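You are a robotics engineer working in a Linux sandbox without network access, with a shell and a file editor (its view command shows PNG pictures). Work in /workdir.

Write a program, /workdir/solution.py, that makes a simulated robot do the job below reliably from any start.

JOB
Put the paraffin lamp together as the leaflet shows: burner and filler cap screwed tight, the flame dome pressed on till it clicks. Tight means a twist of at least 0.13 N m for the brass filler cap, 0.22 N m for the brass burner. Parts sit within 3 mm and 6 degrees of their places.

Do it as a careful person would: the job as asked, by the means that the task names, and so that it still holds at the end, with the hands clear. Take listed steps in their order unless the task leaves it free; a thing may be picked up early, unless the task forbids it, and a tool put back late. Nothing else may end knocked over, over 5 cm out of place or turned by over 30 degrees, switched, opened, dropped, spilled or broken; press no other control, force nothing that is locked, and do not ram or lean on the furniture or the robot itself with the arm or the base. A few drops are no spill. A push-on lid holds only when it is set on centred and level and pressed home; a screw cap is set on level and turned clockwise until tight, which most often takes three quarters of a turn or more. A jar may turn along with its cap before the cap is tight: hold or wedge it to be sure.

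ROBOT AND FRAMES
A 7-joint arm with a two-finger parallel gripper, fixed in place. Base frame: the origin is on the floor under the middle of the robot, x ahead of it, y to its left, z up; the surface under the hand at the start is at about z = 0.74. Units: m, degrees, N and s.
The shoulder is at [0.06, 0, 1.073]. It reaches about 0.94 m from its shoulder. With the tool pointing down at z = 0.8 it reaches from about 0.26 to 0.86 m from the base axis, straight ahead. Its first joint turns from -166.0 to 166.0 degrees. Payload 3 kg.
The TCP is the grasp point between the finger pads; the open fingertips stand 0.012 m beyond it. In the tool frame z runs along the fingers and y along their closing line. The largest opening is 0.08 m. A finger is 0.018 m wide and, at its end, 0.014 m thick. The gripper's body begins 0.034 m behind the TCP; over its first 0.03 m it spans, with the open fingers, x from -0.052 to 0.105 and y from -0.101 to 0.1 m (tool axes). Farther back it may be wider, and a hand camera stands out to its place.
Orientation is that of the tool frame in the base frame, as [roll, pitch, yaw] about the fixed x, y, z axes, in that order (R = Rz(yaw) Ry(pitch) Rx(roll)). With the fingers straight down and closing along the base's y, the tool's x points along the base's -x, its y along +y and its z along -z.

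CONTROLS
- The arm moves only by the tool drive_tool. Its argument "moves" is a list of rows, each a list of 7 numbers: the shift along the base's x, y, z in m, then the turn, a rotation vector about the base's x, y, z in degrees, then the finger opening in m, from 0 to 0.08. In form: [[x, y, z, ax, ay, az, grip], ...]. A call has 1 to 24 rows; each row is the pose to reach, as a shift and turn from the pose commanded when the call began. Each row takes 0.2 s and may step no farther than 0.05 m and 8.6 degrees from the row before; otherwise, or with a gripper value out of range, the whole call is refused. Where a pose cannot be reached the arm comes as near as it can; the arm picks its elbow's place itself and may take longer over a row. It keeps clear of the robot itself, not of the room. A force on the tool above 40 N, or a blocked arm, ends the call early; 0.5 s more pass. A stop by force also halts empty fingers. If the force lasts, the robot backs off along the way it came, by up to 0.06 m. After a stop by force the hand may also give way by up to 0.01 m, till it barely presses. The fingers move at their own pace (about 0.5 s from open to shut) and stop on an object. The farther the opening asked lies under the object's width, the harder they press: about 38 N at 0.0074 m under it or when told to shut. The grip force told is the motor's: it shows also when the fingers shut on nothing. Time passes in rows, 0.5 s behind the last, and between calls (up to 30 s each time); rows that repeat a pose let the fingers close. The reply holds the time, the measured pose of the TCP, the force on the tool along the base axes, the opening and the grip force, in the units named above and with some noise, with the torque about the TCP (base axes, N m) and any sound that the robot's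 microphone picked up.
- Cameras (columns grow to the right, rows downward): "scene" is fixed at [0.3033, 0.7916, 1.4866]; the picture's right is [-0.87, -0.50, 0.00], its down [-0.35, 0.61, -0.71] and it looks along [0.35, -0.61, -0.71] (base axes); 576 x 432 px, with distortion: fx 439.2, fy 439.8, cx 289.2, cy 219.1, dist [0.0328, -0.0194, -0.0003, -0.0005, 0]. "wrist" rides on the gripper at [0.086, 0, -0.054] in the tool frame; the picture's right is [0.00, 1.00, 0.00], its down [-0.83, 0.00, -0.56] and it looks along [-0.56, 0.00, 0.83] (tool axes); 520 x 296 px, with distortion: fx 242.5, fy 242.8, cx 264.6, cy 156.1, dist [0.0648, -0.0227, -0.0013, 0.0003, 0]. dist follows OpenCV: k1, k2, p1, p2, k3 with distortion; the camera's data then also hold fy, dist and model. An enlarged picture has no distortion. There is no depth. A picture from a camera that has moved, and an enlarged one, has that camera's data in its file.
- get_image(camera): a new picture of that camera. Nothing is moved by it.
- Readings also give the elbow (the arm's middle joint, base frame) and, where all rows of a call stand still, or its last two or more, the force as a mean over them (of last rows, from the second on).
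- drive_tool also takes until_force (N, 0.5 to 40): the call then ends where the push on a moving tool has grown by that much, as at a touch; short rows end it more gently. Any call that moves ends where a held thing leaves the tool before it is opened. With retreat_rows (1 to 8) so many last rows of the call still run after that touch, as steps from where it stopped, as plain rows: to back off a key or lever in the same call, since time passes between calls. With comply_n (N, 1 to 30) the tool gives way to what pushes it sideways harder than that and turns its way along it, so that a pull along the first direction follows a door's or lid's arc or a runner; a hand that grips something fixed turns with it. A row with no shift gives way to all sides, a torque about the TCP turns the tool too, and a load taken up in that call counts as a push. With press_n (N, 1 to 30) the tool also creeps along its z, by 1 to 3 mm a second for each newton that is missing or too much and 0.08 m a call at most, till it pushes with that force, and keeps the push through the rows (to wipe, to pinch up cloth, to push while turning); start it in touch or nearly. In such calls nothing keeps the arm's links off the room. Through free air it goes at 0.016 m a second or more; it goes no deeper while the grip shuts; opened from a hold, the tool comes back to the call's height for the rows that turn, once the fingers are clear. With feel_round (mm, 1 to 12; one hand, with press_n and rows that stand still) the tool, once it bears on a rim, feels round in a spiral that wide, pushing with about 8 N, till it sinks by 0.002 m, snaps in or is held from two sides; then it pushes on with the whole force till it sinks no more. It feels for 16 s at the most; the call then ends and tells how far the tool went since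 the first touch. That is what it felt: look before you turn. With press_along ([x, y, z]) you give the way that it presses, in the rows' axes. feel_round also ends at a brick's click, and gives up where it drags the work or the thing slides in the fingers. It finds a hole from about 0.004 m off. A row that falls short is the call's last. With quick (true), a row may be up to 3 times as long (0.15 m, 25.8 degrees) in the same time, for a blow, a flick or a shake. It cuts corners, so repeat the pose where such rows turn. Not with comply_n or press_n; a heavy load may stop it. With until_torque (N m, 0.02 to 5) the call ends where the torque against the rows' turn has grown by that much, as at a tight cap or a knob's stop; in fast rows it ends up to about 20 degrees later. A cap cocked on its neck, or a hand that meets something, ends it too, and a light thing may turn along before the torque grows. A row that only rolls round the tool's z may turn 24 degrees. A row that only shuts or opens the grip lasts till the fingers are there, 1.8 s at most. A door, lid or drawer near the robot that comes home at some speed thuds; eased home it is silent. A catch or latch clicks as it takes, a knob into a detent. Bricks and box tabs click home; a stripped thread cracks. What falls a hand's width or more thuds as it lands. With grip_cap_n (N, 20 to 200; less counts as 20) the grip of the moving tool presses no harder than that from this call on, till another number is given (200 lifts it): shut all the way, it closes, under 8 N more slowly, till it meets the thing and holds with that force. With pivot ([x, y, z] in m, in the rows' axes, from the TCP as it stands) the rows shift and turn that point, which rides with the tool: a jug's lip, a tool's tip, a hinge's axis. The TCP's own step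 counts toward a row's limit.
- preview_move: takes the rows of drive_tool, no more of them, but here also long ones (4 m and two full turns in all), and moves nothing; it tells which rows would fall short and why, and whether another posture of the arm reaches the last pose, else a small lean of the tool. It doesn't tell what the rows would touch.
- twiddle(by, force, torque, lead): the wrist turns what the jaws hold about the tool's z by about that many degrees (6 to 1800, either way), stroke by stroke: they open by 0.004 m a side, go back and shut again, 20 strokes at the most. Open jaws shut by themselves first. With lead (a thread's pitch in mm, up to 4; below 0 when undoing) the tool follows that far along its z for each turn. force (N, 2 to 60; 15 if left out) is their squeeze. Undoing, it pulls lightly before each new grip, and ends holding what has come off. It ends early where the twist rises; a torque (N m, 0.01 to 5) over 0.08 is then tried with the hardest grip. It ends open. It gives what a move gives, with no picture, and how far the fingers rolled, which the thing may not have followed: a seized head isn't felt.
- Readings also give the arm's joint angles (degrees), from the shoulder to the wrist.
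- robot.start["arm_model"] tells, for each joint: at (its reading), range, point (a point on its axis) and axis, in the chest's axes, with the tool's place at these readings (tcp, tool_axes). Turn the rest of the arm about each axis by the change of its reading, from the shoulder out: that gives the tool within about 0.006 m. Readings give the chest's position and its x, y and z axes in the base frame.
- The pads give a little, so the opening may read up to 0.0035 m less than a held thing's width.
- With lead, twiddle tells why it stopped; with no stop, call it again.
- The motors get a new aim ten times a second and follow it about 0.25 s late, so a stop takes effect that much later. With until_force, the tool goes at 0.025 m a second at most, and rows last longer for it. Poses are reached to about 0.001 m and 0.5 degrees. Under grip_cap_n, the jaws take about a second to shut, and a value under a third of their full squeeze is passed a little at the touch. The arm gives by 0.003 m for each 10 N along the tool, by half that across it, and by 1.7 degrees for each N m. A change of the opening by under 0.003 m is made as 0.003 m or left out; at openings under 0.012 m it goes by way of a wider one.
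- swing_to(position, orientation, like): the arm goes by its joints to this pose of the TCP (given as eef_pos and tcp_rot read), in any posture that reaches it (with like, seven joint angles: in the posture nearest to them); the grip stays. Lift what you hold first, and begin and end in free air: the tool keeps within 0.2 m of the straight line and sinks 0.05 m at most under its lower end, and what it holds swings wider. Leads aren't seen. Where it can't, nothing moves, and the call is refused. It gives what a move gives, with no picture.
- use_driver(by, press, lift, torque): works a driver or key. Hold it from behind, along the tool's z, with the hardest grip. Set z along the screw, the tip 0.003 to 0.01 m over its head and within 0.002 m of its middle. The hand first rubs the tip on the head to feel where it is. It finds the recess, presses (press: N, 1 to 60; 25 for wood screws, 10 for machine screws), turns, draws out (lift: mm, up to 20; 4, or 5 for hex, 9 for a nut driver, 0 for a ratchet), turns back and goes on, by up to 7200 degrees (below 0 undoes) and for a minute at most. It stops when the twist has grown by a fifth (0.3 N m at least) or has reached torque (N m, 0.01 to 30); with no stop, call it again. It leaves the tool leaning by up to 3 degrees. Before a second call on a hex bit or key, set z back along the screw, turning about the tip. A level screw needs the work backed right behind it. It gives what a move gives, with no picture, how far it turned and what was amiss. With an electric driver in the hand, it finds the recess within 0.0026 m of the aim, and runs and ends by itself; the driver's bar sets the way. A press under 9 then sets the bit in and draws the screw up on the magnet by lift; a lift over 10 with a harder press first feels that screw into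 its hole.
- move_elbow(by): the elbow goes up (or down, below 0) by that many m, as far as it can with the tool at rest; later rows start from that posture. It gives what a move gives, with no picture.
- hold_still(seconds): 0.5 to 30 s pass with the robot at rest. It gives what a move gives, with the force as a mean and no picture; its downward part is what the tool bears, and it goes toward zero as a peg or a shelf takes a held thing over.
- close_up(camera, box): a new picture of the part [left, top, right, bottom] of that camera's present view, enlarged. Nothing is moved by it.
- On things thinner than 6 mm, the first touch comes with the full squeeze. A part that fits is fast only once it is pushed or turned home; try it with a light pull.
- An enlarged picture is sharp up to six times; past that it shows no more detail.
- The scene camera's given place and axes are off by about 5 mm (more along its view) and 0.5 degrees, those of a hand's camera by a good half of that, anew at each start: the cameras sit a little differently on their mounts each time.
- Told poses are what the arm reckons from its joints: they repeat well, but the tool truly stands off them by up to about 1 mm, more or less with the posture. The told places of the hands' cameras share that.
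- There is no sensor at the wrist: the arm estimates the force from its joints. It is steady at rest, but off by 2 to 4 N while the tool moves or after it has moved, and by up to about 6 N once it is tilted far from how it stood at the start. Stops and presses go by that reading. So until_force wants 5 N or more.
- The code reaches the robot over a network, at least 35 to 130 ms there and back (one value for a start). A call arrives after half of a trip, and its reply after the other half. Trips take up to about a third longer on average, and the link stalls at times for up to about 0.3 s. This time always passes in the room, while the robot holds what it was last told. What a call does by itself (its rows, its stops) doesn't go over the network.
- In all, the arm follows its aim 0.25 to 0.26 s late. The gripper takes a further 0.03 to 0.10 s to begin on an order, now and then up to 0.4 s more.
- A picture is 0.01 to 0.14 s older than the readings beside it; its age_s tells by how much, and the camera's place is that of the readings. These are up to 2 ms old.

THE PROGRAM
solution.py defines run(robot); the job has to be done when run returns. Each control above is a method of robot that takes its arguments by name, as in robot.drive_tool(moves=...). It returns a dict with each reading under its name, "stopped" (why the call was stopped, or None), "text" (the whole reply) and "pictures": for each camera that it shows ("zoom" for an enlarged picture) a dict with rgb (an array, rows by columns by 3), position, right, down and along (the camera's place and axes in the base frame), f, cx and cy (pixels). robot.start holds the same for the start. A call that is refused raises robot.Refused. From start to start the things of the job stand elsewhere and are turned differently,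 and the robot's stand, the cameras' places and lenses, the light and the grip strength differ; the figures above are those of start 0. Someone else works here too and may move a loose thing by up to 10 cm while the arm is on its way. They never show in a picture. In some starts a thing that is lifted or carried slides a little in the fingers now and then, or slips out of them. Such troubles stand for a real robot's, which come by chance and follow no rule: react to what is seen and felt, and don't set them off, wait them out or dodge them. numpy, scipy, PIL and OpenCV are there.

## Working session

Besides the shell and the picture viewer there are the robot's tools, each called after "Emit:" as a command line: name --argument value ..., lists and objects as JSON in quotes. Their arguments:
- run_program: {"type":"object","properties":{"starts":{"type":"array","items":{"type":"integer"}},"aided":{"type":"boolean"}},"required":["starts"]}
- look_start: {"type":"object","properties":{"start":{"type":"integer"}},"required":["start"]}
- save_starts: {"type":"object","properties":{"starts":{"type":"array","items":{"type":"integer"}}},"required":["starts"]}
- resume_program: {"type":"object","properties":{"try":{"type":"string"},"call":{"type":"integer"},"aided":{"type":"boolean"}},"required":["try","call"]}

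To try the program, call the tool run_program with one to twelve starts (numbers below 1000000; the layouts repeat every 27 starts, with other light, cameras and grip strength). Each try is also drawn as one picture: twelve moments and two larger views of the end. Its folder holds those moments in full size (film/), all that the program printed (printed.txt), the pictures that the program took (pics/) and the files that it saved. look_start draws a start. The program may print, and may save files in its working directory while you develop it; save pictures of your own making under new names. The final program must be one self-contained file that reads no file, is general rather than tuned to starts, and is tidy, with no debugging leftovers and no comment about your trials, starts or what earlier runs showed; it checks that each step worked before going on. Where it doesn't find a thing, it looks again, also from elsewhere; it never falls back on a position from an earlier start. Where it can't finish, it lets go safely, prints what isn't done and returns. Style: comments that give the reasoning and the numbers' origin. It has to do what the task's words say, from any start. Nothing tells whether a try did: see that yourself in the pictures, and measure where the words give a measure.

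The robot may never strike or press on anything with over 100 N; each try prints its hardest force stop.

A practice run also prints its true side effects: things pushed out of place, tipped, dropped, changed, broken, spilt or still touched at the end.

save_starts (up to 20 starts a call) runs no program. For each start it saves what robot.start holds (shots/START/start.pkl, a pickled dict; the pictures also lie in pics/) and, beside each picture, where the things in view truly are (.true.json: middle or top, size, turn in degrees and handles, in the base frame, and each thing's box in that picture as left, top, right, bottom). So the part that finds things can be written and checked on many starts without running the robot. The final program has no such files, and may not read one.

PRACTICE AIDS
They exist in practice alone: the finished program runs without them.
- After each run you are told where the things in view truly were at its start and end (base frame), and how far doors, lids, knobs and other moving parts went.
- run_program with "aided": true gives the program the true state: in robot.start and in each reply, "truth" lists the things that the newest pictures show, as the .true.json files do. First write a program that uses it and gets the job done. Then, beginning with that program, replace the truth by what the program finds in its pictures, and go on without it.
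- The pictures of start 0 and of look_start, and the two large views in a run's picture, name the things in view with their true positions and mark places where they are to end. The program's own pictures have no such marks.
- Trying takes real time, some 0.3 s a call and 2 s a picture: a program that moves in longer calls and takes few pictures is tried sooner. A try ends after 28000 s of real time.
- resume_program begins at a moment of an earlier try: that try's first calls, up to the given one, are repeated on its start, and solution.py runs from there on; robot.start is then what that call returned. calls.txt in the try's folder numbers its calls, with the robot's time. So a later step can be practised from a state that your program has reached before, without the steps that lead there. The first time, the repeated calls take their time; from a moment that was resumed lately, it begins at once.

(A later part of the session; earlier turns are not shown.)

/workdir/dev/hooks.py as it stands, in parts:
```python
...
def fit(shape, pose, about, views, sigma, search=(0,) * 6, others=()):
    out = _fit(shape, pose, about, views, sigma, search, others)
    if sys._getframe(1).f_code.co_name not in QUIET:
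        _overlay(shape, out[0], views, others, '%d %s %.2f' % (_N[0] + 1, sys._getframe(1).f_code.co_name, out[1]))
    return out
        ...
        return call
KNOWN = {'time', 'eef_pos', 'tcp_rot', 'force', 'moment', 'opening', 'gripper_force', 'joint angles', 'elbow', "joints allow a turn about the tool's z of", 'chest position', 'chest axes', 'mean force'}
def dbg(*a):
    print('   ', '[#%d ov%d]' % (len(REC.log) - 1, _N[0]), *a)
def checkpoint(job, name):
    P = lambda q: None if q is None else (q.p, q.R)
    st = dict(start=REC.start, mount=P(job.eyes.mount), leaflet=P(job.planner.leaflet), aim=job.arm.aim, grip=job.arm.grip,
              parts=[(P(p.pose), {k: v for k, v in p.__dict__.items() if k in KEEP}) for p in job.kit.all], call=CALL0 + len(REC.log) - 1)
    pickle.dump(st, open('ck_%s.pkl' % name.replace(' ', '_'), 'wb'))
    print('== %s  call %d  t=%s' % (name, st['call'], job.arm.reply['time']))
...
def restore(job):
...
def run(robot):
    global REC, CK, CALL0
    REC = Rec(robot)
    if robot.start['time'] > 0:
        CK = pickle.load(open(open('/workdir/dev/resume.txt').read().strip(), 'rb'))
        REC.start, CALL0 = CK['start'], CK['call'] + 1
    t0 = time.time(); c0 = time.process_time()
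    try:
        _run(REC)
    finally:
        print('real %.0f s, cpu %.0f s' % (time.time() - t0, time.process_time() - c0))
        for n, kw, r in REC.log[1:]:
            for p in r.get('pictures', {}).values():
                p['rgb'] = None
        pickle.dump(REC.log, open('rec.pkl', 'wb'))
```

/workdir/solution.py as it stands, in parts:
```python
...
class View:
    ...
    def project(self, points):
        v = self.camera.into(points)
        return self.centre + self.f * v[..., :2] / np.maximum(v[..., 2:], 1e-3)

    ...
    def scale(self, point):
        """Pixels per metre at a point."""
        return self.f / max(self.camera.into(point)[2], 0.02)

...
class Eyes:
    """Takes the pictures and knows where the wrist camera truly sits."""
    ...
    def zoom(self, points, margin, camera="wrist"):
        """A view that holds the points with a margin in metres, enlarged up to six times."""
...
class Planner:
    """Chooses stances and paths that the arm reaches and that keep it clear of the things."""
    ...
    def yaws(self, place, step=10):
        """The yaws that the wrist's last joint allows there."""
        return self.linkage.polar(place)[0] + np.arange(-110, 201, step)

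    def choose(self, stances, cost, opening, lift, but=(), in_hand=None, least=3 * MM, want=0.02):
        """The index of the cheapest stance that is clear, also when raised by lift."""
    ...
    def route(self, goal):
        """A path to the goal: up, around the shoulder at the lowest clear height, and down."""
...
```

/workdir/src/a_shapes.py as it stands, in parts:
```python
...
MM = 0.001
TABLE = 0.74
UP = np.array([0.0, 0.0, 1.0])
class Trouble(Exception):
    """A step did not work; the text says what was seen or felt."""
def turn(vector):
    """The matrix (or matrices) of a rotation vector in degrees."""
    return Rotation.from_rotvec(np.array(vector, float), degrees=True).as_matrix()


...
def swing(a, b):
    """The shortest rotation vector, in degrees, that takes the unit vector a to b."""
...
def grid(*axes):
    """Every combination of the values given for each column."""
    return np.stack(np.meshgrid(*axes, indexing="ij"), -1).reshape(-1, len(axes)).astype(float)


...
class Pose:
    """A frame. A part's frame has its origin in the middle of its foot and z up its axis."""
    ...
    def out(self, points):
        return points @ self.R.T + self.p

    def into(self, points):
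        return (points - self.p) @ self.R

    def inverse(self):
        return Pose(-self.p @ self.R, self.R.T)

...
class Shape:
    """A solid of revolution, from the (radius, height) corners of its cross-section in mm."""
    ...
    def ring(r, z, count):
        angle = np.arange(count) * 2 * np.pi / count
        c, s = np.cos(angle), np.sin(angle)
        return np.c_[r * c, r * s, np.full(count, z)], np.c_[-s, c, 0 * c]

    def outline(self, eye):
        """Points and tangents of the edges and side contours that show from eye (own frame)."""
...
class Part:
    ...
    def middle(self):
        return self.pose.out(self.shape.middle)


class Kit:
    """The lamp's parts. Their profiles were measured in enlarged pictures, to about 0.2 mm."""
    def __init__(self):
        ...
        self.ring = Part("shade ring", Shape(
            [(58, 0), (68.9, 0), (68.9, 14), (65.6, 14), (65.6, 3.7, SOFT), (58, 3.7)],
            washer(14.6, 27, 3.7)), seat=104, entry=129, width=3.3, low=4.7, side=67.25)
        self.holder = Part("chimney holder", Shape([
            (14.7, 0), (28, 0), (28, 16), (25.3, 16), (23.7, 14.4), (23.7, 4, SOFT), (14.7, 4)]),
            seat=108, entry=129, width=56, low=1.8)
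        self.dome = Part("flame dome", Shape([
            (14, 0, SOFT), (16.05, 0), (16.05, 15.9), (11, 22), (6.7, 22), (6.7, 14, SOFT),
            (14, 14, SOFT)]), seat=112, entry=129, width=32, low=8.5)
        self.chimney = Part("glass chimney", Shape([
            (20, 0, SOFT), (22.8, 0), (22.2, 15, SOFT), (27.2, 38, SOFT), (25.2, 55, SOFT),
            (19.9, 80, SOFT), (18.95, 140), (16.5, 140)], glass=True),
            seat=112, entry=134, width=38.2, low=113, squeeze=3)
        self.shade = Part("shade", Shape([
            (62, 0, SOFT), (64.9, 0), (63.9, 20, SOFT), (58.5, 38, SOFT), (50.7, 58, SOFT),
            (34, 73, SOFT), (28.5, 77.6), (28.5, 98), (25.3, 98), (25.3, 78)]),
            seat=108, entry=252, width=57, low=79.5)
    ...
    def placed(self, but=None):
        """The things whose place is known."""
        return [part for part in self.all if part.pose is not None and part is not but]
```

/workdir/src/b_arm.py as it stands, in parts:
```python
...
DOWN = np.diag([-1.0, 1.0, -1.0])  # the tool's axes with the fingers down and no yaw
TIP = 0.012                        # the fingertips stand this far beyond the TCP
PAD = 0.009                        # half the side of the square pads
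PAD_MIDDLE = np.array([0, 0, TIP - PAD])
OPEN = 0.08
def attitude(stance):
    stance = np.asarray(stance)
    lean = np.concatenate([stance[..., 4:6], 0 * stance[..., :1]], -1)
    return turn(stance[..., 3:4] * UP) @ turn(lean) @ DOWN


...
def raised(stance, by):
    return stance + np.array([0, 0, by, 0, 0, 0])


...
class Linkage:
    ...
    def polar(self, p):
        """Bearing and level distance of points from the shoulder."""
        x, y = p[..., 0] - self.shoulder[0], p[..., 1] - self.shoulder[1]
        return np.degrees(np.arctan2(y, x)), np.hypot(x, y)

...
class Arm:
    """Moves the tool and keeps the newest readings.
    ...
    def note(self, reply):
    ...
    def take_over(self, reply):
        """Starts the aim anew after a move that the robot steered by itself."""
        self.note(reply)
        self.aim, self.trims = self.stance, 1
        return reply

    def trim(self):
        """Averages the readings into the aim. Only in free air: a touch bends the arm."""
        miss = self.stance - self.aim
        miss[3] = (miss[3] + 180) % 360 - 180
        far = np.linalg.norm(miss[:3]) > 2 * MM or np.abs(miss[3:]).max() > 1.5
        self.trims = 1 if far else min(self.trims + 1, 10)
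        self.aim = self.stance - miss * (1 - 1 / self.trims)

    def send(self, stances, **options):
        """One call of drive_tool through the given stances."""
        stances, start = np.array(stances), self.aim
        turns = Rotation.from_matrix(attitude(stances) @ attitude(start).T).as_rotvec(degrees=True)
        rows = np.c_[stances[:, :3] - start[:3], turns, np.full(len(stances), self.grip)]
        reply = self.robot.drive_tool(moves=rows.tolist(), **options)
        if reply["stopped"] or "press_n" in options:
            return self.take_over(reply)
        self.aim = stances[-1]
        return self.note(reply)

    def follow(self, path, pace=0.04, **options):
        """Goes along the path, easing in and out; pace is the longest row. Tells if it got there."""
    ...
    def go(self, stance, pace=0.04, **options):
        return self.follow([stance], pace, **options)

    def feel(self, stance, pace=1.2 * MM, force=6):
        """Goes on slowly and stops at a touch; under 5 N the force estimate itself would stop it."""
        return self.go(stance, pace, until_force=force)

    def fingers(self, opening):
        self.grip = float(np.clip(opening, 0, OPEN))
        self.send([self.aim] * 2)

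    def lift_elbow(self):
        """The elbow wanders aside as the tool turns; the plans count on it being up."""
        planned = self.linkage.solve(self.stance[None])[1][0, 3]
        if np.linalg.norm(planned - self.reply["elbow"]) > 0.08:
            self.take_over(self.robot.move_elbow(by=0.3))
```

```bash
cd /workdir && python3 - <<'E'
p='src/b_arm.py'; s=open(p).read()
s=s.replace('''        if reply["stopped"] or "press_n" in options:
            return self.take_over(reply)
        self.aim = stances[-1]
        return self.note(reply)
''','''        if reply["stopped"]:
            return self.take_over(reply)
        self.note(reply)
        self.aim = stances[-1]
        if "press_n" in options:  # the robot has crept down, and the arm bends by 0.3 mm per N
            self.aim[2], self.trims = self.stance[2] - 0.3 * MM * options["press_n"], 0
        return reply
''')
open(p,'w').write(s)
p='src/a_shapes.py'; s=open(p).read()
s=s.replace("seat=112, entry=129, width=32, low=8.5)","seat=118, entry=129, width=32, low=7.5)")
open(p,'w').write(s)
p='dev/hooks.py'; s=open(p).read()
s=s.replace("KNOWN = {'time',","KNOWN = {'stops so far', 'time',")
s=s.replace('''def dbg(*a):''','''TN = {'tank': 'paraffin lamp tank', 'red washer': 'small red washer', 'filler cap': 'brass filler cap', 'burner': 'brass burner', 'flame dome': 'steel flame dome', 'shade': 'lamp shade'}
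def tru(part):
    for n, kw, r in REC.log[::-1]:
        if 'truth' in r:
            for t in r['truth']:
                if t['name'] == TN.get(part.name, part.name):
                    return 'TRUE %s y%.0f t%.0f z%.0f' % ([round(c * 1000) for c in t['centre'][:2]], t['yaw'], t['tilt'], t['foot_top_z'][0] * 1000)
            return 'TRUE ?'
    return ''
def mm(s):
    return np.asarray(s) * np.array([1000, 1000, 1000, 1, 1, 1])[:len(s)]
def dbg(*a):''')
open(p,'w').write(s)
E
cat > src/f_job.py <<'E'


# ---------------------------------------------------------------------------------------------
# The job

LEVEL = np.zeros(3)


class Job:
    def __init__(self, robot):
        self.robot = robot
        self.kit = Kit()
        self.arm = Arm(robot)
        self.eyes = Eyes(robot, self.arm)
        self.planner = Planner(self.arm, self.kit)

    def travel(self, goal):
        if not self.arm.follow(self.planner.route(goal)):
            raise Trouble("the arm was stopped on its way: " + self.arm.reply["stopped"])
        self.arm.trim()
        self.arm.lift_elbow()

    def viewpoint(self, target, distance, bearing=0, tilt=0, slant=0):
        """Brings the wrist camera to look at the target, as near as can be to the way asked."""
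        wanted = self.arm.linkage.polar(target)[0] + bearing
        options = grid(self.planner.yaws(target, 20), [-20, -10, 0, 10, 20, 30], [0, 0.02, 0.05, 0.1, 0.16])
        stances = np.zeros((len(options), 6))
        stances[:, 3], stances[:, 5] = options[:, 0], -options[:, 1]
        mount = self.eyes.mount
        spot = mount.p + turn([0, -slant, 0]) @ mount.axis * (distance + options[:, 2:])
        stances[:, :3] = target - (attitude(stances) @ spot[..., None])[..., 0]
        cost = abs(options[:, 0] - wanted) / 40 + abs(options[:, 1] - tilt) / 15 + options[:, 2] / 0.04
        best = self.planner.choose(stances, cost, OPEN, 0, in_hand=self.arm.in_hand, least=0.012, want=0.015)
        if best is None:
            raise Trouble("the camera cannot be brought to look there")
        self.travel(stances[best])

    def measure(self, part, within, view=None):
        """Measures a part that stands within so many metres of where it is thought to be."""
        view = view or self.eyes.zoom(part.pose.out(part.shape.skin), within + 2 * MM)
        pose, share = fit(part.shape, part.pose, Pose(part.middle), [view],
                          [within, within, 0, 0, 0, 0], [within, within, 0, 0, 0, 0],
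                          self.kit.placed(but=part))
        dbg('measure', part.name, mm(pose.p), 'moved', mm(pose.p - part.pose.p), 'share %.2f' % share, tru(part))
        if share > 0.35:
            part.pose = pose
        return share > 0.35

    def inspect(self, part):
        view = self.eyes.zoom(part.pose.out(part.shape.skin), 0.008)
        pose, share = fit(part.shape, part.pose, Pose(part.middle), [view],
                          [1 * MM, 1 * MM, 4 * MM, 3, 3, 0], [1 * MM, 1 * MM, 6 * MM, 0, 0, 0],
                          self.kit.placed(but=part))
        dbg('inspect', part.name, mm(pose.p), 'off', mm(pose.p - part.pose.p), 'tilt %.1f share %.2f' % (pose.tilt, share), tru(part))
        return pose

    def calibrate(self):
        tank, filler = self.kit.tank, self.kit.filler
        views = []
        for bearing, tilt, distance, slant in (
                (0, -20, 0.25, 0), (-90, 0, 0.125, 16), (-90, 0, 0.14, 0), (0, 20, 0.14, 0),
                (90, 0, 0.14, 0), (90, 0, 0.125, 16), (180, 0, 0.14, 5)):
            self.viewpoint(tank.pose.p + UP * 0.09, distance, bearing, tilt, slant)
            self.arm.send([self.arm.aim])
            for part, z in ((tank, 0.087), (filler, 0.007)):
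                views.append(self.eyes.zoom(part.pose.out(Shape.ring(0.013, z, 8)[0]), 0.01))
        share = self.eyes.calibrate([tank, filler], views)
        d = self.eyes.told_mount.inverse() * self.eyes.mount
        dbg('calibrated %.2f' % share, np.round((self.eyes.mount.p - self.eyes.told_mount.p) * 1000, 2).tolist(), np.round(Rotation.from_matrix(d.R).as_rotvec(degrees=True), 2).tolist(), tank.pose.p * 1000, filler.pose.p * 1000)
        for k, v in enumerate(views):
            part = (tank, filler)[k % 2]
            a = fit(part.shape, part.pose, Pose(part.middle), [v], [2 * MM] * 2 + [0] * 4)[0]
            b = fit(part.shape, part.pose, Pose(part.middle), [v], [2 * MM] * 3 + [0] * 3)[0]
            dbg('  view', k // 2, part.name, mm((a.p - part.pose.p) @ v.tool.R), mm((b.p - part.pose.p) @ v.tool.R), 'at', mm(v.tool.into(part.pose.p + UP * part.shape.height)))
        for part in self.kit.order:
            part.pose = Pose(np.r_[part.pose.p[:2], tank.pose.p[2] + part.rest])

    def grasps(self, part):
        """Candidate stances for gripping the part, and their costs."""
        kit = self.kit
        tilts = [-60] if part is kit.shade else [0, 4, -4, 8, -8, 13, -13, -19, -25, -32, -40]
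        options = grid(self.planner.yaws(part.pose.p), tilts, sorted({-part.side, part.side}))
        stances = np.zeros((len(options), 6))
        stances[:, 3], stances[:, 5] = options[:, 0], -options[:, 1]
        R, tilt = attitude(stances), np.radians(np.abs(options[:, 1]))
        height = part.low + PAD * (np.cos(tilt) + np.sin(tilt))
        stances[:, :3] = part.pose.p + UP * height[:, None] - R @ PAD_MIDDLE + R[..., 1] * options[:, 2:]
        return stances, np.abs(options[:, 1]) / (4 if part.shape.height < 0.01 else 12)

    def pick(self, part):
        arm = self.arm
        opening = min(part.width + 0.014, OPEN)
        stances, cost = self.grasps(part)
        lift = part.shape.height - part.low + 0.04
        best = self.planner.choose(stances, cost, opening, lift, but=[part])
        if best is None:
            raise Trouble("no grip")
        offset = stances[best] - np.r_[part.pose.p, LEVEL]
        dbg('grasp', part.name, mm(stances[best]))
        arm.grip = OPEN
        self.travel(raised(stances[best], lift))
        if not (self.measure(part, 0.008) and self.measure(part, 0.001)):
            raise Trouble("not seen")
        stance = offset + np.r_[part.pose.p, LEVEL]
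        arm.grip = opening
        arm.go(raised(stance, part.shape.height - part.low + 0.008), 0.015)
        arm.trim()
        if not arm.feel(raised(stance, 0.004), 0.005, 8):
            raise Trouble("touch")
        if part.low < MM:
            arm.feel(raised(stance, -0.003), 0.7 * MM, 5)
            dbg('touch at', mm(arm.stance - stance))
            arm.go(np.r_[stance[:2], arm.stance[2] + 0.3 * MM, stance[3:]])
        else:
            arm.feel(stance)
        self.measure(part, 0.001)
        arm.fingers(part.width - part.squeeze)
        dbg('gripped', arm.opening * 1000, arm.reply['gripper_force'], mm(arm.stance - stance))
        view = self.eyes.zoom(part.pose.out(part.shape.skin), 0.005)
        self.measure(part, 0.001, view)
        arm.held, arm.in_hand = part, view.tool.inverse() * part.pose
        self.seen = self.fit_held(view, arm.in_hand)[0]
        dbg('in hand', mm(arm.in_hand.p), 'seen', mm(self.seen.p - arm.in_hand.p), swing(arm.in_hand.axis, self.seen.axis))
        if not arm.go(raised(arm.aim, 0.04), 0.012):
            raise Trouble("lost")
        arm.trim()
        self.measure_held()

    def fit_held(self, view, guess, search=(0,) * 6):
        pose, share = fit(self.arm.held.shape, view.tool * guess, view.tool * Pose(PAD_MIDDLE), [view],
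                          [2 * MM, 0.5 * MM, 2 * MM, 1, 3, 0], search)
        return view.tool.inverse() * pose, share

    def measure_held(self):
        arm, part = self.arm, self.arm.held
        view = self.eyes.zoom(part.pose.out(part.shape.skin), 0.005)
        seen, share = self.fit_held(view, self.seen, [3 * MM, 0, 3 * MM, 0, 5, 0])
        change = seen * self.seen.inverse()
        points = view.outline(part.shape, view.tool * self.seen)[0]
        moved = view.project(view.tool.out(change.out(view.tool.into(points)))) - view.project(points)
        moved = np.sqrt((moved ** 2).sum(1).mean()) / view.scale(part.middle)
        dbg('held', part.name, mm(seen.p - self.seen.p), swing(self.seen.axis, seen.axis), 'moved %.2f share %.2f' % (moved * 1000, share), 'o %.1f' % (arm.opening * 1000), mm(part.middle[:2]), '%.1f' % (part.pose.p[2] * 1000), tru(part))
        if share > 0.3 and moved > 0.4 * MM:
            dbg('SLID')
            self.seen, arm.in_hand = seen, change * arm.in_hand
            part.pose = arm.tool * arm.in_hand
        return share > 0.3

    def upright(self, foot, yaws):
        """Stances that hold the part upright with its foot at that point."""
        stances = np.zeros((len(yaws), 6))
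        stances[:, 3], stances[:, 4:] = yaws, swing(DOWN @ self.arm.in_hand.axis, UP)[:2]
        stances[:, :3] = foot - attitude(stances) @ self.arm.in_hand.p
        return stances

    def base_of(self, part):
        kit = self.kit
        return {kit.red: kit.filler, kit.cap: kit.filler, kit.wick: kit.tank, kit.cork: kit.tank,
                kit.burner: kit.tank, kit.ring: kit.burner, kit.holder: kit.burner,
                kit.dome: kit.burner, kit.chimney: kit.holder, kit.shade: kit.ring}[part]

    def seat_of(self, part):
        base = self.base_of(part)
        return base.pose.p + UP * (part.seat - base.seat)

    def screw(self, part, stance):
        arm, kit = self.arm, self.kit
        arm.fingers(0)
        arm.send([arm.aim] * 5, press_n=8)
        dbg('pressed', mm(arm.stance - stance), arm.reply['force'], arm.reply['moment'], tru(part))
        for k in range(30):
            if arm.joints[6] > 80:
                held = arm.held, arm.in_hand
                arm.go(raised(arm.aim, 0.0024))
                arm.held = arm.in_hand = None
                arm.fingers(part.width + 0.008)
                arm.go(arm.aim + [0, 0, 0, 270, 0, 0])
                arm.held, arm.in_hand = held
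                arm.go(self.upright(np.r_[self.seat_of(part)[:2], arm.aim[2] - arm.in_hand.p[2]], [arm.aim[3]])[0])
                arm.fingers(0)
                arm.send([arm.aim] * 5, press_n=8)
            rows = self.upright(self.seat_of(part), arm.aim[3] - np.linspace(0, 30, 7)[1:])
            rows[:, 2] = arm.aim[2]
            r = arm.send(rows, press_n=8, until_torque=0.3 if part is self.kit.cap else 0.35)
            dbg('turn', mm(arm.stance - stance), arm.reply['force'], arm.reply['moment'][2], tru(part), tru(kit.tank))
            if r['stopped']:
                break
        arm.send([arm.aim] * 3)
        dbg('rest', mm(arm.stance - stance), arm.reply['force'], arm.reply['moment'])

    def place(self, part):
        arm, kit = self.arm, self.kit
        base = self.base_of(part)
        lamp = [p for p in kit.all if p.fitted]
        drop = {kit.cork: 0.004}.get(part, -0.001)
        depth = part.entry - part.seat
        stances = self.upright(self.seat_of(part), self.planner.yaws(base.pose.p))
        best = self.planner.choose(stances, np.abs(stances[:, 3] - arm.linkage.polar(base.pose.p)[0] - 45) / 300, arm.opening + 0.008, depth + 0.025, but=lamp)
        if best is None:
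            raise Trouble("no place")
        yaw = [stances[best, 3]]
        if part in (kit.cap, kit.burner):
            yaw = [arm.linkage.polar(base.pose.p)[0] + 180]
            stances[best] = self.upright(self.seat_of(part), yaw)[0]
        self.travel(raised(stances[best], depth + 0.025))
        self.measure_held()
        if base is kit.tank:
            view = self.eyes.zoom(base.pose.out(Shape.ring(0.013, 0.087, 8)[0]), 0.014)
            self.measure(base, 0.004, view=view)
        else:
            self.measure(base, 0.004)
        stance = self.upright(self.seat_of(part), yaw)[0]
        arm.go(raised(stance, depth + 0.004), 0.01)
        arm.trim()
        dbg('over', mm(arm.stance - arm.aim), tru(part), tru(base))
        ok = arm.feel(raised(stance, drop), 0.0015)
        dbg('down', ok, mm(arm.stance - stance), arm.reply['force'], tru(part))
        if part in (kit.cap, kit.burner):
            checkpoint(self, 'on ' + part.name)
            self.screw(part, stance)
        arm.held = arm.in_hand = None
        arm.fingers(part.width + 0.006)
        part.pose, part.fitted = Pose(self.seat_of(part)), True
        arm.go(raised(arm.aim, part.shape.height - part.low + 0.045 + (0.05 if part in (kit.shade, kit.cork) else 0)), 0.015)
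        arm.trim()
        arm.fingers(OPEN)
        pose = self.inspect(part)
        if part in (kit.cap, kit.burner):
            part.pose = Pose(pose.p)
        if part is kit.dome:
            arm.fingers(0)
            top = np.r_[self.seat_of(part) + UP * (0.022 + TIP), arm.aim[3], 0, 0]
            arm.go(raised(top, 0.005), 0.01)
            arm.send([raised(top, z) for z in np.linspace(0.004, -0.012, 16)], until_force=28)
            dbg('pressed', mm(arm.stance - top), arm.reply['force'])
            arm.go(raised(top, 0.05), 0.01)
            arm.fingers(OPEN)
            self.inspect(part)


def run(robot):
    job = Job(robot)
    kit = job.kit
    T = {t['name']: t for t in robot.start['truth']}
    names = dict(tank='paraffin lamp tank', red='small red washer', cap='brass filler cap', wick='wick tube', cork='cork washer', burner='brass burner', ring='shade ring', holder='chimney holder', dome='steel flame dome', chimney='glass chimney', shade='lamp shade', block='wick block')
    for k, n in names.items():
        if n in T:
            getattr(kit, k).pose = Pose(T[n]['centre'][:2] + [T[n]['foot_top_z'][0]])
    a = np.radians(T['paraffin lamp tank']['yaw'])
    kit.filler.pose = Pose(kit.tank.pose.p + [0.053 * np.cos(a), 0.053 * np.sin(a), 0.08])
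    kit.tank.fitted = kit.filler.fitted = True
    job.planner.leaflet = Pose([0.875, 0.327, TABLE])
    if not restore(job):
        job.calibrate()
    for part in kit.order[:2]:
        if not part.fitted:
            checkpoint(job, part.name)
            job.pick(part)
            job.place(part)
E
cat src/*.py dev/hooks.py > solution.py; python3 -c "import ast;ast.parse(open('solution.py').read())"
cat > dev/show.sh <<'E'
#!/bin/bash
# last run's (or given run's) printed text, compact
d=${1:-$(ls -d /workdir/runs/* | tail -1)}
sed -e 's/  */ /g' -e 's/\[ /[/g' -e 's/ \]/]/g' $d/printed.txt | cut -c1-${2:-190}
E
chmod +x dev/show.sh
python3 - <<'E'
# keep run_program's echo short: pad the end of the output
p='/workdir/dev/hooks.py'; s=open(p).read()
s=s.replace("        pickle.dump(REC.log, open('rec.pkl', 'wb'))","        pickle.dump(REC.log, open('rec.pkl', 'wb'))\n        print('\\n' * 3000)")
open(p,'w').write(s)
E
sed -i 's#| cut -c1#| grep -v "^$" | cut -c1#' dev/show.sh; cat src/*.py dev/hooks.py > solution.py
```

```text
(no output)
```

Emit:
run_program --starts '[0]' --aided true

```text
start 0: the program ran to its end; ended at 102 s after 81 calls; force stops 0; side effects: none; picture: runs/012_start0/film.png
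truly, at the start (base frame, m): paraffin lamp tank middle [0.576, 0.15, 0.787], turned -31.0 degrees; small red washer middle [0.79, -0.194, 0.742], turned 175.0 degrees; wick tube middle [0.744, 0.155, 0.777], turned 153.0 degrees; cork washer middle [0.546, -0.006, 0.756], turned -119.0 degrees; shade ring middle [0.819, -0.036, 0.747], turned -170.0 degrees; chimney holder middle [0.506, 0.504, 0.748], turned 43.0 degrees; glass chimney middle [0.768, 0.318, 0.81], turned 162.0 degrees; lamp shade middle [0.572, -0.291, 0.789], turned -150.0 degrees; brass filler cap middle [0.666, -0.118, 0.748], turned -85.0 degrees; brass burner middle [0.676, 0.44, 0.757], turned -138.0 degrees; steel flame dome middle [0.8, 0.166, 0.751], turned 50.0 degrees; wick block middle [0.58, 0.3, 0.763], turned -90.0 degrees; washer board middle [0.533, -0.028, 0.747], turned -119.0 degrees
truly, at the end (base frame, m): paraffin lamp tank middle [0.577, 0.15, 0.787], turned -31.0 degrees; small red washer middle [0.622, 0.122, 0.822], turned 77.0 degrees; wick tube middle [0.744, 0.155, 0.777], turned 153.0 degrees; cork washer middle [0.546, -0.006, 0.756], turned -119.0 degrees; shade ring middle [0.819, -0.036, 0.747], turned -170.0 degrees; chimney holder middle [0.506, 0.504, 0.748], turned 43.0 degrees; glass chimney middle [0.768, 0.318, 0.81], turned 162.0 degrees; lamp shade middle [0.572, -0.291, 0.789], turned -150.0 degrees; brass filler cap middle [0.622, 0.122, 0.836], turned -166.0 degrees; brass burner middle [0.676, 0.44, 0.757], turned -138.0 degrees; steel flame dome middle [0.8, 0.166, 0.751], turned 50.0 degrees; wick block middle [0.58, 0.3, 0.763], turned -90.0 degrees; washer board middle [0.533, -0.028, 0.747], turned -119.0 degrees; paraffin lamp leaflet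 middle [0.972, 0.327, 0.873], turned -89.0 degrees
```

```bash
cd /workdir && dev/show.sh
```

```text
 [#28 ov28] calibrated 0.78 [1.03, -0.73, -0.0] [-0.1, 0.51, -0.22] [577.2 149.9 740.7] [622.5 122.8 820.7]
 [#28 ov30] view 0 tank [-0. -0. -0.] [0.9 -0. -1.4] at [-54.2 0.2 149.2]
 [#28 ov32] view 0 filler neck [-0. 0. -0.] [1.8 0.3 -2.] at [-93.7 -31.7 135.]
 [#28 ov34] view 1 tank [0. -0. -0.] [0.2 -0. -0.2] at [-11.5 0.1 22.4]
 [#28 ov36] view 1 filler neck [0.1 -0.1 -0.] [1.7 -0.5 -1.] at [-50.1 36.1 22.7]
 [#28 ov38] view 2 tank [-0. 0.1 -0.] [0.4 0.1 -0.6] at [5.8 0.5 58.2]
 [#28 ov40] view 2 filler neck [0.1 0.1 -0.] [1.6 -0.4 -1.5] at [-32.8 36.5 58.3]
 [#28 ov42] view 3 tank [-0. -0. 0.] [0.2 -0. -0.4] at [4.1 -0.4 58.3]
 [#28 ov44] view 3 filler neck [-0.1 -0. 0.] [1.3 0.3 -1.7] at [-35.5 -32.2 72.8]
 [#28 ov46] view 4 tank [-0.1 -0. 0.] [0.4 0.1 -0.8] at [6.1 -0.8 57.8]
 [#28 ov48] view 4 filler neck [0. 0.1 -0.] [0.6 0.6 -2.] at [44.8 -36.7 57.9]
 [#28 ov50] view 5 tank [0. -0. 0.] [0.3 -0. -0.2] at [-11.3 -0.7 22.]
 [#28 ov52] view 5 filler neck [0.1 -0.1 0.] [0.9 0.4 -1.3] at [27.4 -36.6 22.1]
 [#28 ov54] view 6 tank [-0.2 0. -0.] [0.2 0. -0.4] at [-3.1 -0.8 50.4]
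 [#28 ov56] view 6 filler neck [-0.1 0. -0.] [0.5 -0.4 -1.5] at [39.1 30.9 50.7]
== red washer call 28 t=28.1
 [#28 ov56] grasp red washer [790. -194. 753.1 165.1 0. -0.]
 [#30 ov57] measure red washer [790. -194. 740.7] moved [0. -0. 0.] share 0.98 TRUE [790, -194] y175 t0 z740
 [#31 ov58] measure red washer [790.6 -194.2 740.7] moved [0.5 -0.2 -0.] share 0.66 TRUE [790, -194] y175 t0 z740
 #34 drive_tool t=40.0 p=[0.7908, -0.1938, 0.7527] F=[0.7, 0.6, 1.5] M=[-0.15, -0.04, -0.16] o=0.041 g=0.1 | stopped in row 12: the force on the tool changed by as much as was asked
 [#34 ov58] touch at [0.2 0.4 -0.4 0.2 -0. 0.]
 [#36 ov59] measure red washer [790.6 -194.3 740.7] moved [0. -0.1 -0.] share 0.80 TRUE [790, -194] y175 t0 z740
 [#37 ov59] gripped 26.200000000000003 0.6 [-0.8 -0.1 -0.5 -0.3 -0. 0.]
 [#38 ov60] measure red washer [790.4 -194.7 740.7] moved [-0.2 -0.3 -0.] share 0.85 TRUE [790, -194] y175 t0 z740
 [#38 ov61] in hand [-1. -0.2 12.1] seen [-0.6 0. 0.5] [0.1 0.1 0.]
 [#40 ov62] held red washer [-0.3 0. 0.2] [-0. -0.2 -0.] moved 0.03 share 0.97 o 26.2 [789.3 -194.5] 780.8 TRUE [790, -195] y175 t0 z780
 [#42 ov63] held red washer [0.2 0. -0.2] [0. 0.1 0.] moved 0.02 share 0.96 o 26.2 [622.6 122.8] 860.0 TRUE [622, 122] y72 t0 z859
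 [#43 ov64] measure filler neck [622.6 122.4 820.7] moved [0.1 -0.4 0.] share 0.61 TRUE ?
 [#44 ov64] over [0.2 0.2 -0.1 -0.1 -0.2 0.] TRUE [622, 122] y73 t0 z838 TRUE ?
 [#45 ov64] down True [-0.1 0. -0.1 -0.1 0.1 -0.2] [0.2, -0.9, 3.6] TRUE [622, 123] y77 t0 z820
 [#49 ov65] inspect red washer [622.7 122.3 820.4] off [0.2 -0. -0.3] tilt 0.2 share 0.98 TRUE [622, 123] y77 t0 z820
== filler cap call 49 t=58.0
 [#49 ov65] grasp filler cap [666. -118. 754.5 59. 0. -0.]
 [#51 ov66] measure filler cap [667.4 -118.3 740.7] moved [1.4 -0.3 0.] share 0.70 TRUE [666, -118] y-85 t0 z740
 [#52 ov67] measure filler cap [667.4 -118.4 740.7] moved [-0.1 -0.2 -0.] share 0.80 TRUE [666, -118] y-85 t0 z740
 [#56 ov68] measure filler cap [666.9 -119. 740.7] moved [-0.5 -0.6 -0.] share 0.57 TRUE [666, -118] y-85 t0 z740
 [#57 ov68] gripped 24.299999999999997 23.0 [-0.3 0. -0. 0.2 -0.1 0.1]
 [#58 ov69] measure filler cap [667.5 -119.1 740.7] moved [0.6 -0.1 -0.] share 0.65 TRUE [667, -119] y-85 t0 z740
 [#58 ov70] in hand [-0.1 -0.3 13.6] seen [-1.1 0.1 0.6] [0.1 -0.3 0.]
 [#60 ov71] held filler cap [-0. -0. 0.] [0.2 0. 0.] moved 0.04 share 0.93 o 24.3 [667.5 -118.] 780.5 TRUE [667, -118] y-85 t0 z780
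 [#63 ov72] held filler cap [-0.2 -0. 0.2] [0.4 -0.2 0.] moved 0.12 share 0.86 o 24.3 [623.1 122.6] 859.3 TRUE [623, 123] y48 t0 z859
 [#64 ov73] measure filler neck [622.2 122. 820.7] moved [-0.4 -0.3 0.] share 0.66 TRUE ?
 [#65 ov73] over [0.3 0.3 -0.1 -0.2 -0. -0.] TRUE [623, 122] y48 t0 z838 TRUE ?
 #66 drive_tool t=79.4 p=[0.6224, 0.1221, 0.8466] F=[0.3, 0.2, 1.0] M=[0.2, 0.01, 0.0] o=0.0243 g=23.0 | stopped in row 7: the force on the tool changed by as much as was asked
 [#66 ov73] down False [0.1 0.3 8.3 -0.2 -0. -0.] [0.3, 0.2, 1.0] TRUE [623, 122] y48 t1 z832
== on filler cap call 66 t=79.4
 [#68 ov73] pressed [-0.3 0.4 4.5 -0.2 -0. -0.] [-0.9, -0.1, 7.9] [0.21, 0.25, 0.06] TRUE [622, 122] y50 t0 z828
 [#69 ov73] turn [-0.2 0.3 4.4 -29.7 -0.1 -0.] [-2.7, 0.5, 8.6] -0.21 TRUE [622, 122] y21 t0 z828 TRUE [576, 150] y-31 t0 z740
 [#70 ov73] turn [-0.2 0.2 4.2 -60. 0.1 -0.1] [-1.6, 0.2, 7.2] -0.29 TRUE [622, 122] y-9 t0 z828 TRUE [576, 150] y-31 t0 z740
 [#71 ov73] turn [-0.3 0.2 4.1 -90. -0.1 -0.] [-2.3, -0.5, 9.6] -0.21 TRUE [622, 122] y-39 t0 z828 TRUE [576, 150] y-31 t0 z740
 [#72 ov73] turn [-0.4 0.2 4. -120. -0. -0.] [-1.7, 0.7, 8.0] -0.14 TRUE [622, 122] y-69 t0 z828 TRUE [576, 150] y-31 t0 z740
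 [#73 ov73] turn [-0.4 0.6 3.8 -149.9 0.1 -0.] [-0.9, 1.2, 7.7] -0.24 TRUE [622, 122] y-99 t0 z828 TRUE [576, 150] y-31 t0 z740
 [#74 ov73] turn [-0.5 0.7 3.7 -179.8 -0. -0.1] [-1.5, 1.3, 6.7] -0.27 TRUE [622, 122] y-129 t0 z828 TRUE [577, 150] y-31 t0 z740
 [#75 ov73] turn [-0.5 0.8 3.5 -210. 0.1 -0.3] [-0.4, 0.0, 7.5] -0.38 TRUE [622, 122] y-158 t0 z828 TRUE [577, 150] y-31 t0 z740
 #76 drive_tool t=96.8 p=[0.6218, 0.1227, 0.8418] F=[1.9, 0.1, 0.5] M=[0.17, 0.26, -0.13] o=0.0239 g=36.9 | stopped in row 3: the torque grew by the amount asked; the commanded pose is now t
 [#76 ov73] turn [-0.5 0.9 3.5 -217. 0.2 -0.3] [1.9, 0.1, 0.5] -0.13 TRUE [622, 122] y-165 t0 z828 TRUE [577, 150] y-31 t0 z740
 [#77 ov73] rest [-0.5 0.9 3.5 -217.2 0.2 -0.3] [2.0, -0.4, 0.2] [0.17, 0.32, -0.08]
 [#81 ov74] inspect filler cap [622.7 122.3 828.2] off [0.5 0.2 3.5] tilt 0.2 share 0.83 TRUE [622, 122] y-166 t0 z828
real 129 s, cpu 6 s
```

```bash
cd /workdir && cat > dev/x_head.py <<'E'
import numpy as np
def show(tag, r, names=('brass filler cap','paraffin lamp tank')):
    T={t['name']:t for t in r.get('truth',[])}
    extra=[l for l in r['text'].split('\n') if l.split(':')[0] not in {'stops so far','time','eef_pos','tcp_rot','force','moment','opening','gripper_force','joint angles','elbow',"joints allow a turn about the tool's z of",'chest position','chest axes','mean force'}]
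    print(tag,'t',r['time'],r['eef_pos'],'j7',r['joint angles'][6],'F',r['force'],'Mz',r['moment'][2],'o',r['opening'],[(T[n]['centre'],T[n]['yaw'],T[n]['tilt'],T[n]['foot_top_z']) for n in names if n in T],' / '.join(extra)[:230])
    return r
E
cat dev/x_head.py - > solution.py <<'E'
def run(robot):
    show('start',robot.start)
    for k in range(5):
        r=show('tw',robot.twiddle(by=360,force=20,torque=0.16,lead=1.5))
    print('\n'*3000)
E
```

```text
(no output)
```

Emit:
resume_program --try "runs/012_start0" --call 77 --aided true

```text
start 0: the program ran to its end; ended at 210 s after 5 calls; force stops 0; side effects: none; picture: runs/013_start0/film.png
truly, at the start (base frame, m): paraffin lamp tank middle [0.576, 0.15, 0.787], turned -31.0 degrees; small red washer middle [0.79, -0.194, 0.742], turned 175.0 degrees; wick tube middle [0.744, 0.155, 0.777], turned 153.0 degrees; cork washer middle [0.546, -0.006, 0.756], turned -119.0 degrees; shade ring middle [0.819, -0.036, 0.747], turned -170.0 degrees; chimney holder middle [0.506, 0.504, 0.748], turned 43.0 degrees; glass chimney middle [0.768, 0.318, 0.81], turned 162.0 degrees; lamp shade middle [0.572, -0.291, 0.789], turned -150.0 degrees; brass filler cap middle [0.666, -0.118, 0.748], turned -85.0 degrees; brass burner middle [0.676, 0.44, 0.757], turned -138.0 degrees; steel flame dome middle [0.8, 0.166, 0.751], turned 50.0 degrees; wick block middle [0.58, 0.3, 0.763], turned -90.0 degrees; washer board middle [0.533, -0.028, 0.747], turned -119.0 degrees
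truly, at the end (base frame, m): paraffin lamp tank middle [0.577, 0.15, 0.787], turned -31.0 degrees; small red washer middle [0.622, 0.122, 0.822], turned 76.0 degrees; wick tube middle [0.744, 0.155, 0.777], turned 153.0 degrees; cork washer middle [0.546, -0.006, 0.756], turned -119.0 degrees; shade ring middle [0.819, -0.036, 0.747], turned -170.0 degrees; chimney holder middle [0.506, 0.504, 0.748], turned 43.0 degrees; glass chimney middle [0.768, 0.318, 0.81], turned 162.0 degrees; lamp shade middle [0.572, -0.291, 0.789], turned -150.0 degrees; brass filler cap middle [0.622, 0.122, 0.832], turned 46.0 degrees; brass burner middle [0.676, 0.44, 0.757], turned -138.0 degrees; steel flame dome middle [0.8, 0.166, 0.751], turned 50.0 degrees; wick block middle [0.58, 0.3, 0.763], turned -90.0 degrees; washer board middle [0.533, -0.028, 0.747], turned -119.0 degrees; paraffin lamp leaflet middle [0.972, 0.327, 0.873], turned -89.0 degrees
```

```bash
cd /workdir && dev/show.sh "" 500
```

```text
start t 97.9 [0.6216, 0.1226, 0.8417] j7 32.0 F [2.0, -0.4, 0.2] Mz -0.08 o 0.0239 [([0.622, 0.122, 0.836], -166.0, 0, [0.828, 0.844]), ([0.577, 0.15, 0.787], -31.0, 0, [0.74, 0.834])] 
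tw t 125.4 [0.6216, 0.1226, 0.8403] j7 31.7 F [0.5, -0.2, -1.5] Mz -0.33 o 0.0382 [([0.622, 0.122, 0.834], -164.0, 0, [0.826, 0.842]), ([0.577, 0.15, 0.787], -31.0, 0, [0.74, 0.834])] fingers rolled: 360.0 / strokes: 4
tw t 153.4 [0.622, 0.1223, 0.8386] j7 31.4 F [0.7, -0.3, -0.1] Mz -0.27 o 0.0382 [([0.622, 0.122, 0.833], -163.0, 0, [0.825, 0.841]), ([0.577, 0.15, 0.787], -31.0, 0, [0.74, 0.834])] fingers rolled: 360.0 / strokes: 4
tw t 180.2 [0.6219, 0.1224, 0.838] j7 -20.9 F [0.4, -0.4, -0.3] Mz -0.21 o 0.0382 [([0.622, 0.122, 0.832], 47.0, 0, [0.824, 0.84]), ([0.577, 0.15, 0.787], -31.0, 0, [0.74, 0.834])] fingers rolled: 175.0 / strokes: 4 / stopped: the twist at the wrist rose to the torque asked for
tw t 196.2 [0.6217, 0.1221, 0.838] j7 -19.4 F [1.7, 0.0, -1.4] Mz -0.15 o 0.0382 [([0.622, 0.122, 0.832], 46.0, 0, [0.824, 0.84]), ([0.577, 0.15, 0.787], -31.0, 0, [0.74, 0.834])] fingers rolled: 53.0 / strokes: 2 / stopped: the twist at the wrist rose to the torque asked for
tw t 209.8 [0.6218, 0.1222, 0.8379] j7 -40.7 F [1.5, 0.7, -0.8] Mz -0.06 o 0.0384 [([0.622, 0.122, 0.832], 46.0, 0, [0.824, 0.84]), ([0.577, 0.15, 0.787], -31.0, 0, [0.74, 0.834])] fingers rolled: 31.0 / strokes: 2 / stopped: the twist at the wrist rose to the torque asked for
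```

```bash
cd /workdir && tail -3 runs/013_start0/calls.txt && cat dev/x_head.py - > solution.py <<'E'
def run(robot):
    show('start',robot.start)
    d=robot.drive_tool
    show('shut',d(moves=[[0,0,0,0,0,0,0]]*2))
    show('press',d(moves=[[0,0,-0.003,0,0,0,0]]*3))
    for k in range(26):
        r=show('turn %d'%k,d(moves=[[0,0,0,0,0,-1.5,0]]*3),('brass filler cap',))
        if 'heard' in r['text']: break
        if k%4==3:
            show('  open',d(moves=[[0,0,0,0,0,0,0.032]]*3),('paraffin lamp tank',))
            show('  up',d(moves=[[0,0,0.003,0,0,0,0.032]]*1),())
            show('  shut',d(moves=[[0,0,0,0,0,0,0]]*2),())
            show('  press',d(moves=[[0,0,-0.003,0,0,0,0]]*3),())
    print('\n'*3000)
E
```

```text
80 180.2 s twiddle
81 196.2 s twiddle
82 209.8 s twiddle
```

Emit:
resume_program --try "runs/013_start0" --call 80 --aided true

```text
start 0: the program ran to its end; ended at 241 s after 52 calls; force stops 0; side effects: pl fill cap is still touched; picture: runs/014_start0/film.png
truly, at the start (base frame, m): paraffin lamp tank middle [0.576, 0.15, 0.787], turned -31.0 degrees; small red washer middle [0.79, -0.194, 0.742], turned 175.0 degrees; wick tube middle [0.744, 0.155, 0.777], turned 153.0 degrees; cork washer middle [0.546, -0.006, 0.756], turned -119.0 degrees; shade ring middle [0.819, -0.036, 0.747], turned -170.0 degrees; chimney holder middle [0.506, 0.504, 0.748], turned 43.0 degrees; glass chimney middle [0.768, 0.318, 0.81], turned 162.0 degrees; lamp shade middle [0.572, -0.291, 0.789], turned -150.0 degrees; brass filler cap middle [0.666, -0.118, 0.748], turned -85.0 degrees; brass burner middle [0.676, 0.44, 0.757], turned -138.0 degrees; steel flame dome middle [0.8, 0.166, 0.751], turned 50.0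 degrees; wick block middle [0.58, 0.3, 0.763], turned -90.0 degrees; washer board middle [0.533, -0.028, 0.747], turned -119.0 degrees
truly, at the end (base frame, m): paraffin lamp tank middle [0.577, 0.15, 0.787], turned -32.0 degrees; small red washer middle [0.622, 0.122, 0.822], turned 74.0 degrees; wick tube middle [0.744, 0.155, 0.777], turned 153.0 degrees; cork washer middle [0.546, -0.006, 0.756], turned -119.0 degrees; shade ring middle [0.819, -0.036, 0.747], turned -170.0 degrees; chimney holder middle [0.506, 0.504, 0.748], turned 43.0 degrees; glass chimney middle [0.768, 0.318, 0.81], turned 162.0 degrees; lamp shade middle [0.572, -0.291, 0.789], turned -150.0 degrees; brass filler cap middle [0.622, 0.122, 0.832], turned 43.0 degrees; brass burner middle [0.676, 0.44, 0.757], turned -138.0 degrees; steel flame dome middle [0.8, 0.166, 0.751], turned 50.0 degrees; wick block middle [0.58, 0.3, 0.763], turned -90.0 degrees; washer board middle [0.533, -0.028, 0.747], turned -119.0 degrees; paraffin lamp leaflet middle [0.972, 0.327, 0.873], turned -89.0 degrees
```

```bash
cd /workdir && dev/show.sh "" 400 | sed -e 's/t [0-9.]* \[0.62[0-9]*, 0.12[0-9]*, //' -e 's/\[0.622, 0.122, 0.832\], //'
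```

```text
start 0.8379] j7 -20.9 F [0.4, -0.4, -0.3] Mz -0.21 o 0.0382 [(47.0, 0, [0.824, 0.84]), ([0.577, 0.15, 0.787], -31.0, 0, [0.74, 0.834])] fingers rolled: 175.0 / strokes: 4 / stopped: the twist at the wrist rose to the torque asked for
shut 0.8378] j7 -20.9 F [0.4, -0.4, -0.3] Mz -0.25 o 0.0239 [(47.0, 0, [0.824, 0.84]), ([0.577, 0.15, 0.787], -31.0, 0, [0.74, 0.834])] 
press 0.8378] j7 -20.9 F [-3.1, -1.3, 7.0] Mz -0.18 o 0.0239 [(47.0, 0, [0.824, 0.84]), ([0.577, 0.15, 0.787], -31.0, 0, [0.74, 0.834])] 
turn 0 0.8378] j7 -19.8 F [-1.8, -0.9, 5.4] Mz 0.0 o 0.0238 [(47.0, 0, [0.824, 0.84])] 
turn 1 0.8378] j7 -18.4 F [-2.5, 0.1, 4.4] Mz 0.13 o 0.0238 [(46.0, 0, [0.824, 0.84])] 
turn 2 0.8377] j7 -17.0 F [-1.2, -0.2, 5.6] Mz 0.06 o 0.0239 [(46.0, 0, [0.824, 0.84])] 
turn 3 0.8377] j7 -15.6 F [-2.1, -0.3, 6.0] Mz -0.03 o 0.0239 [(46.0, 0, [0.824, 0.84])] 
 open 0.8376] j7 -15.6 F [0.7, -0.4, -0.3] Mz -0.18 o 0.0319 [([0.577, 0.15, 0.787], -31.0, 0, [0.74, 0.834])] 
 up 0.8376] j7 -15.1 F [1.1, -0.1, -0.5] Mz -0.15 o 0.0319 [] 
 shut 0.8376] j7 -15.2 F [1.1, 0.1, -0.4] Mz -0.06 o 0.0239 [] 
 press 0.8376] j7 -15.2 F [-1.1, -0.6, 5.9] Mz -0.17 o 0.0239 [] 
turn 4 0.8379] j7 -14.2 F [-1.8, -1.1, 5.4] Mz 0.2 o 0.0239 [(45.0, 0, [0.824, 0.84])] 
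turn 5 0.8379] j7 -13.2 F [0.1, -0.8, 5.1] Mz 0.23 o 0.0239 [(45.0, 0, [0.824, 0.84])] 
turn 6 0.8378] j7 -11.4 F [1.1, -2.1, 3.9] Mz 0.03 o 0.0241 [(45.0, 0, [0.824, 0.84])] 
turn 7 0.8376] j7 -10.3 F [0.6, -2.2, 4.6] Mz -0.01 o 0.0241 [(45.0, 0, [0.824, 0.84])] 
 open 0.8376] j7 -10.3 F [0.4, -1.4, -0.8] Mz -0.16 o 0.0321 [([0.577, 0.15, 0.787], -31.0, 0, [0.74, 0.834])] 
 up 0.838] j7 -9.9 F [-0.2, -0.1, -1.7] Mz -0.25 o 0.0321 [] 
 shut 0.8385] j7 -9.7 F [-1.2, 0.5, -1.4] Mz -0.41 o 0.0241 [] 
 press 0.8385] j7 -9.8 F [-3.0, -0.1, 4.7] Mz -0.35 o 0.0241 [] 
turn 8 0.8385] j7 -8.6 F [-2.3, 0.7, 4.5] Mz -0.05 o 0.0241 [(45.0, 0, [0.824, 0.84])] 
turn 9 0.8385] j7 -7.5 F [-2.3, 0.3, 4.6] Mz -0.04 o 0.0241 [(45.0, 0, [0.824, 0.84])] 
turn 10 0.8384] j7 -6.1 F [-2.6, -0.1, 5.7] Mz 0.0 o 0.0241 [(44.0, 0, [0.824, 0.84])] 
turn 11 0.8383] j7 -4.6 F [0.1, 1.0, 5.5] Mz -0.04 o 0.0241 [(44.0, 0, [0.824, 0.84])] 
 open 0.8383] j7 -4.5 F [0.4, 0.5, 0.1] Mz -0.18 o 0.0321 [([0.577, 0.15, 0.787], -31.0, 0, [0.74, 0.834])] 
 up 0.8383] j7 -4.5 F [0.3, 0.4, 0.1] Mz -0.18 o 0.0321 [] 
 shut 0.8382] j7 -4.6 F [0.9, 0.3, 0.0] Mz -0.34 o 0.0241 [] 
 press 0.8381] j7 -4.6 F [-1.8, 0.1, 6.5] Mz -0.14 o 0.0241 [] 
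turn 12 0.8381] j7 -3.4 F [-2.0, -1.6, 5.5] Mz -0.05 o 0.0241 [(44.0, 0, [0.824, 0.84])] 
turn 13 0.838] j7 -2.2 F [0.1, 0.2, 4.6] Mz -0.15 o 0.0241 [(44.0, 0, [0.824, 0.84])] 
turn 14 0.8379] j7 -0.8 F [-0.1, 0.9, 4.6] Mz -0.19 o 0.0241 [(44.0, 0, [0.824, 0.84])] 
turn 15 0.8378] j7 0.6 F [0.8, 1.2, 4.3] Mz -0.14 o 0.0241 [(44.0, 0, [0.824, 0.84])] 
 open 0.8378] j7 0.7 F [1.0, 0.4, -0.9] Mz -0.27 o 0.0321 [([0.577, 0.15, 0.787], -31.0, 0, [0.74, 0.834])] 
 up 0.8377] j7 1.2 F [1.5, 0.1, -1.1] Mz -0.23 o 0.0321 [] 
 shut 0.8378] j7 1.1 F [1.2, 0.5, -0.3] Mz -0.2 o 0.0241 [] 
 press 0.8378] j7 1.1 F [-1.4, -0.5, 6.0] Mz -0.33 o 0.0241 [] 
turn 16 0.8378] j7 2.4 F [-1.0, -1.0, 5.1] Mz -0.11 o 0.0241 [(44.0, 0, [0.824, 0.84])] 
turn 17 0.8377] j7 4.0 F [-1.2, -1.2, 4.6] Mz -0.28 o 0.0239 [(44.0, 0, [0.824, 0.84])] 
turn 18 0.8377] j7 4.9 F [-1.2, -2.1, 5.5] Mz -0.25 o 0.0239 [(44.0, 0, [0.824, 0.84])] 
turn 19 0.8376] j7 6.3 F [-0.5, -1.6, 5.0] Mz -0.2 o 0.0239 [(44.0, 0, [0.824, 0.84])] 
 open 0.8377] j7 6.4 F [1.4, 0.0, -0.9] Mz -0.24 o 0.0319 [([0.577, 0.15, 0.787], -31.0, 0, [0.74, 0.834])] 
 up 0.8376] j7 6.3 F [1.2, 0.3, -1.0] Mz -0.27 o 0.0319 [] 
 shut 0.8377] j7 6.4 F [0.8, 0.2, -1.4] Mz -0.4 o 0.0239 [] 
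 press 0.8377] j7 6.4 F [-2.0, -0.8, 4.8] Mz -0.3 o 0.0239 [] 
turn 20 0.8376] j7 8.0 F [-0.1, -0.6, 4.3] Mz -0.27 o 0.0239 [(44.0, 0, [0.824, 0.84])] 
turn 21 0.8376] j7 9.0 F [-0.4, 0.6, 4.1] Mz -0.23 o 0.0239 [(44.0, 0, [0.824, 0.84])] 
turn 22 0.8375] j7 10.2 F [1.1, -1.7, 4.5] Mz -0.19 o 0.0239 [(44.0, 0, [0.824, 0.84])] 
turn 23 0.8375] j7 11.4 F [0.9, -1.5, 4.8] Mz -0.23 o 0.0239 [(44.0, 0, [0.824, 0.84])] 
 open 0.8375] j7 11.4 F [1.7, -0.4, -1.0] Mz -0.41 o 0.0319 [([0.577, 0.15, 0.787], -32.0, 0, [0.74, 0.834])] 
 up 0.8377] j7 12.0 F [1.8, -0.2, -1.8] Mz -0.39 o 0.0319 [] 
 shut 0.8382] j7 11.9 F [0.9, -2.2, 0.1] Mz -0.29 o 0.0239 [] 
 press 0.8381] j7 11.9 F [-1.0, -1.1, 5.8] Mz -0.31 o 0.0239 [] 
turn 24 0.8381] j7 13.1 F [-1.0, -2.1, 6.0] Mz -0.21 o 0.0239 [(43.0, 0, [0.824, 0.84])] 
turn 25 0.838] j7 13.9 F [-1.6, -2.2, 5.6] Mz -0.08 o 0.0239 [(43.0, 0, [0.824, 0.84])] 
```

```bash
cd /workdir && cat dev/x_head.py - > solution.py <<'E'
def run(robot):
    show('start',robot.start)
    d=robot.drive_tool
    for tq in (0.1,0.13,0.2,0.25,0.3,0.4):
        show('tw %.2f'%tq,robot.twiddle(by=90,force=60,torque=tq,lead=0.1))
    for rate in (2,6,20):
        show('open',d(moves=[[0,0,0,0,0,0,0.032]]+[[0,0,0,0,0,20*k,0.032] for k in range(1,4)]))
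        show('shut',d(moves=[[0,0,0,0,0,0,0]]*2))
        n=min(24,60//rate)
        show('turn',d(moves=[[0,0,0,0,0,-rate*k,0] for k in range(1,n+1)]))
        show('open',d(moves=[[0,0,0,0,0,0,0.032]]*2))
    print('\n'*3000)
E
```

```text
(no output)
```

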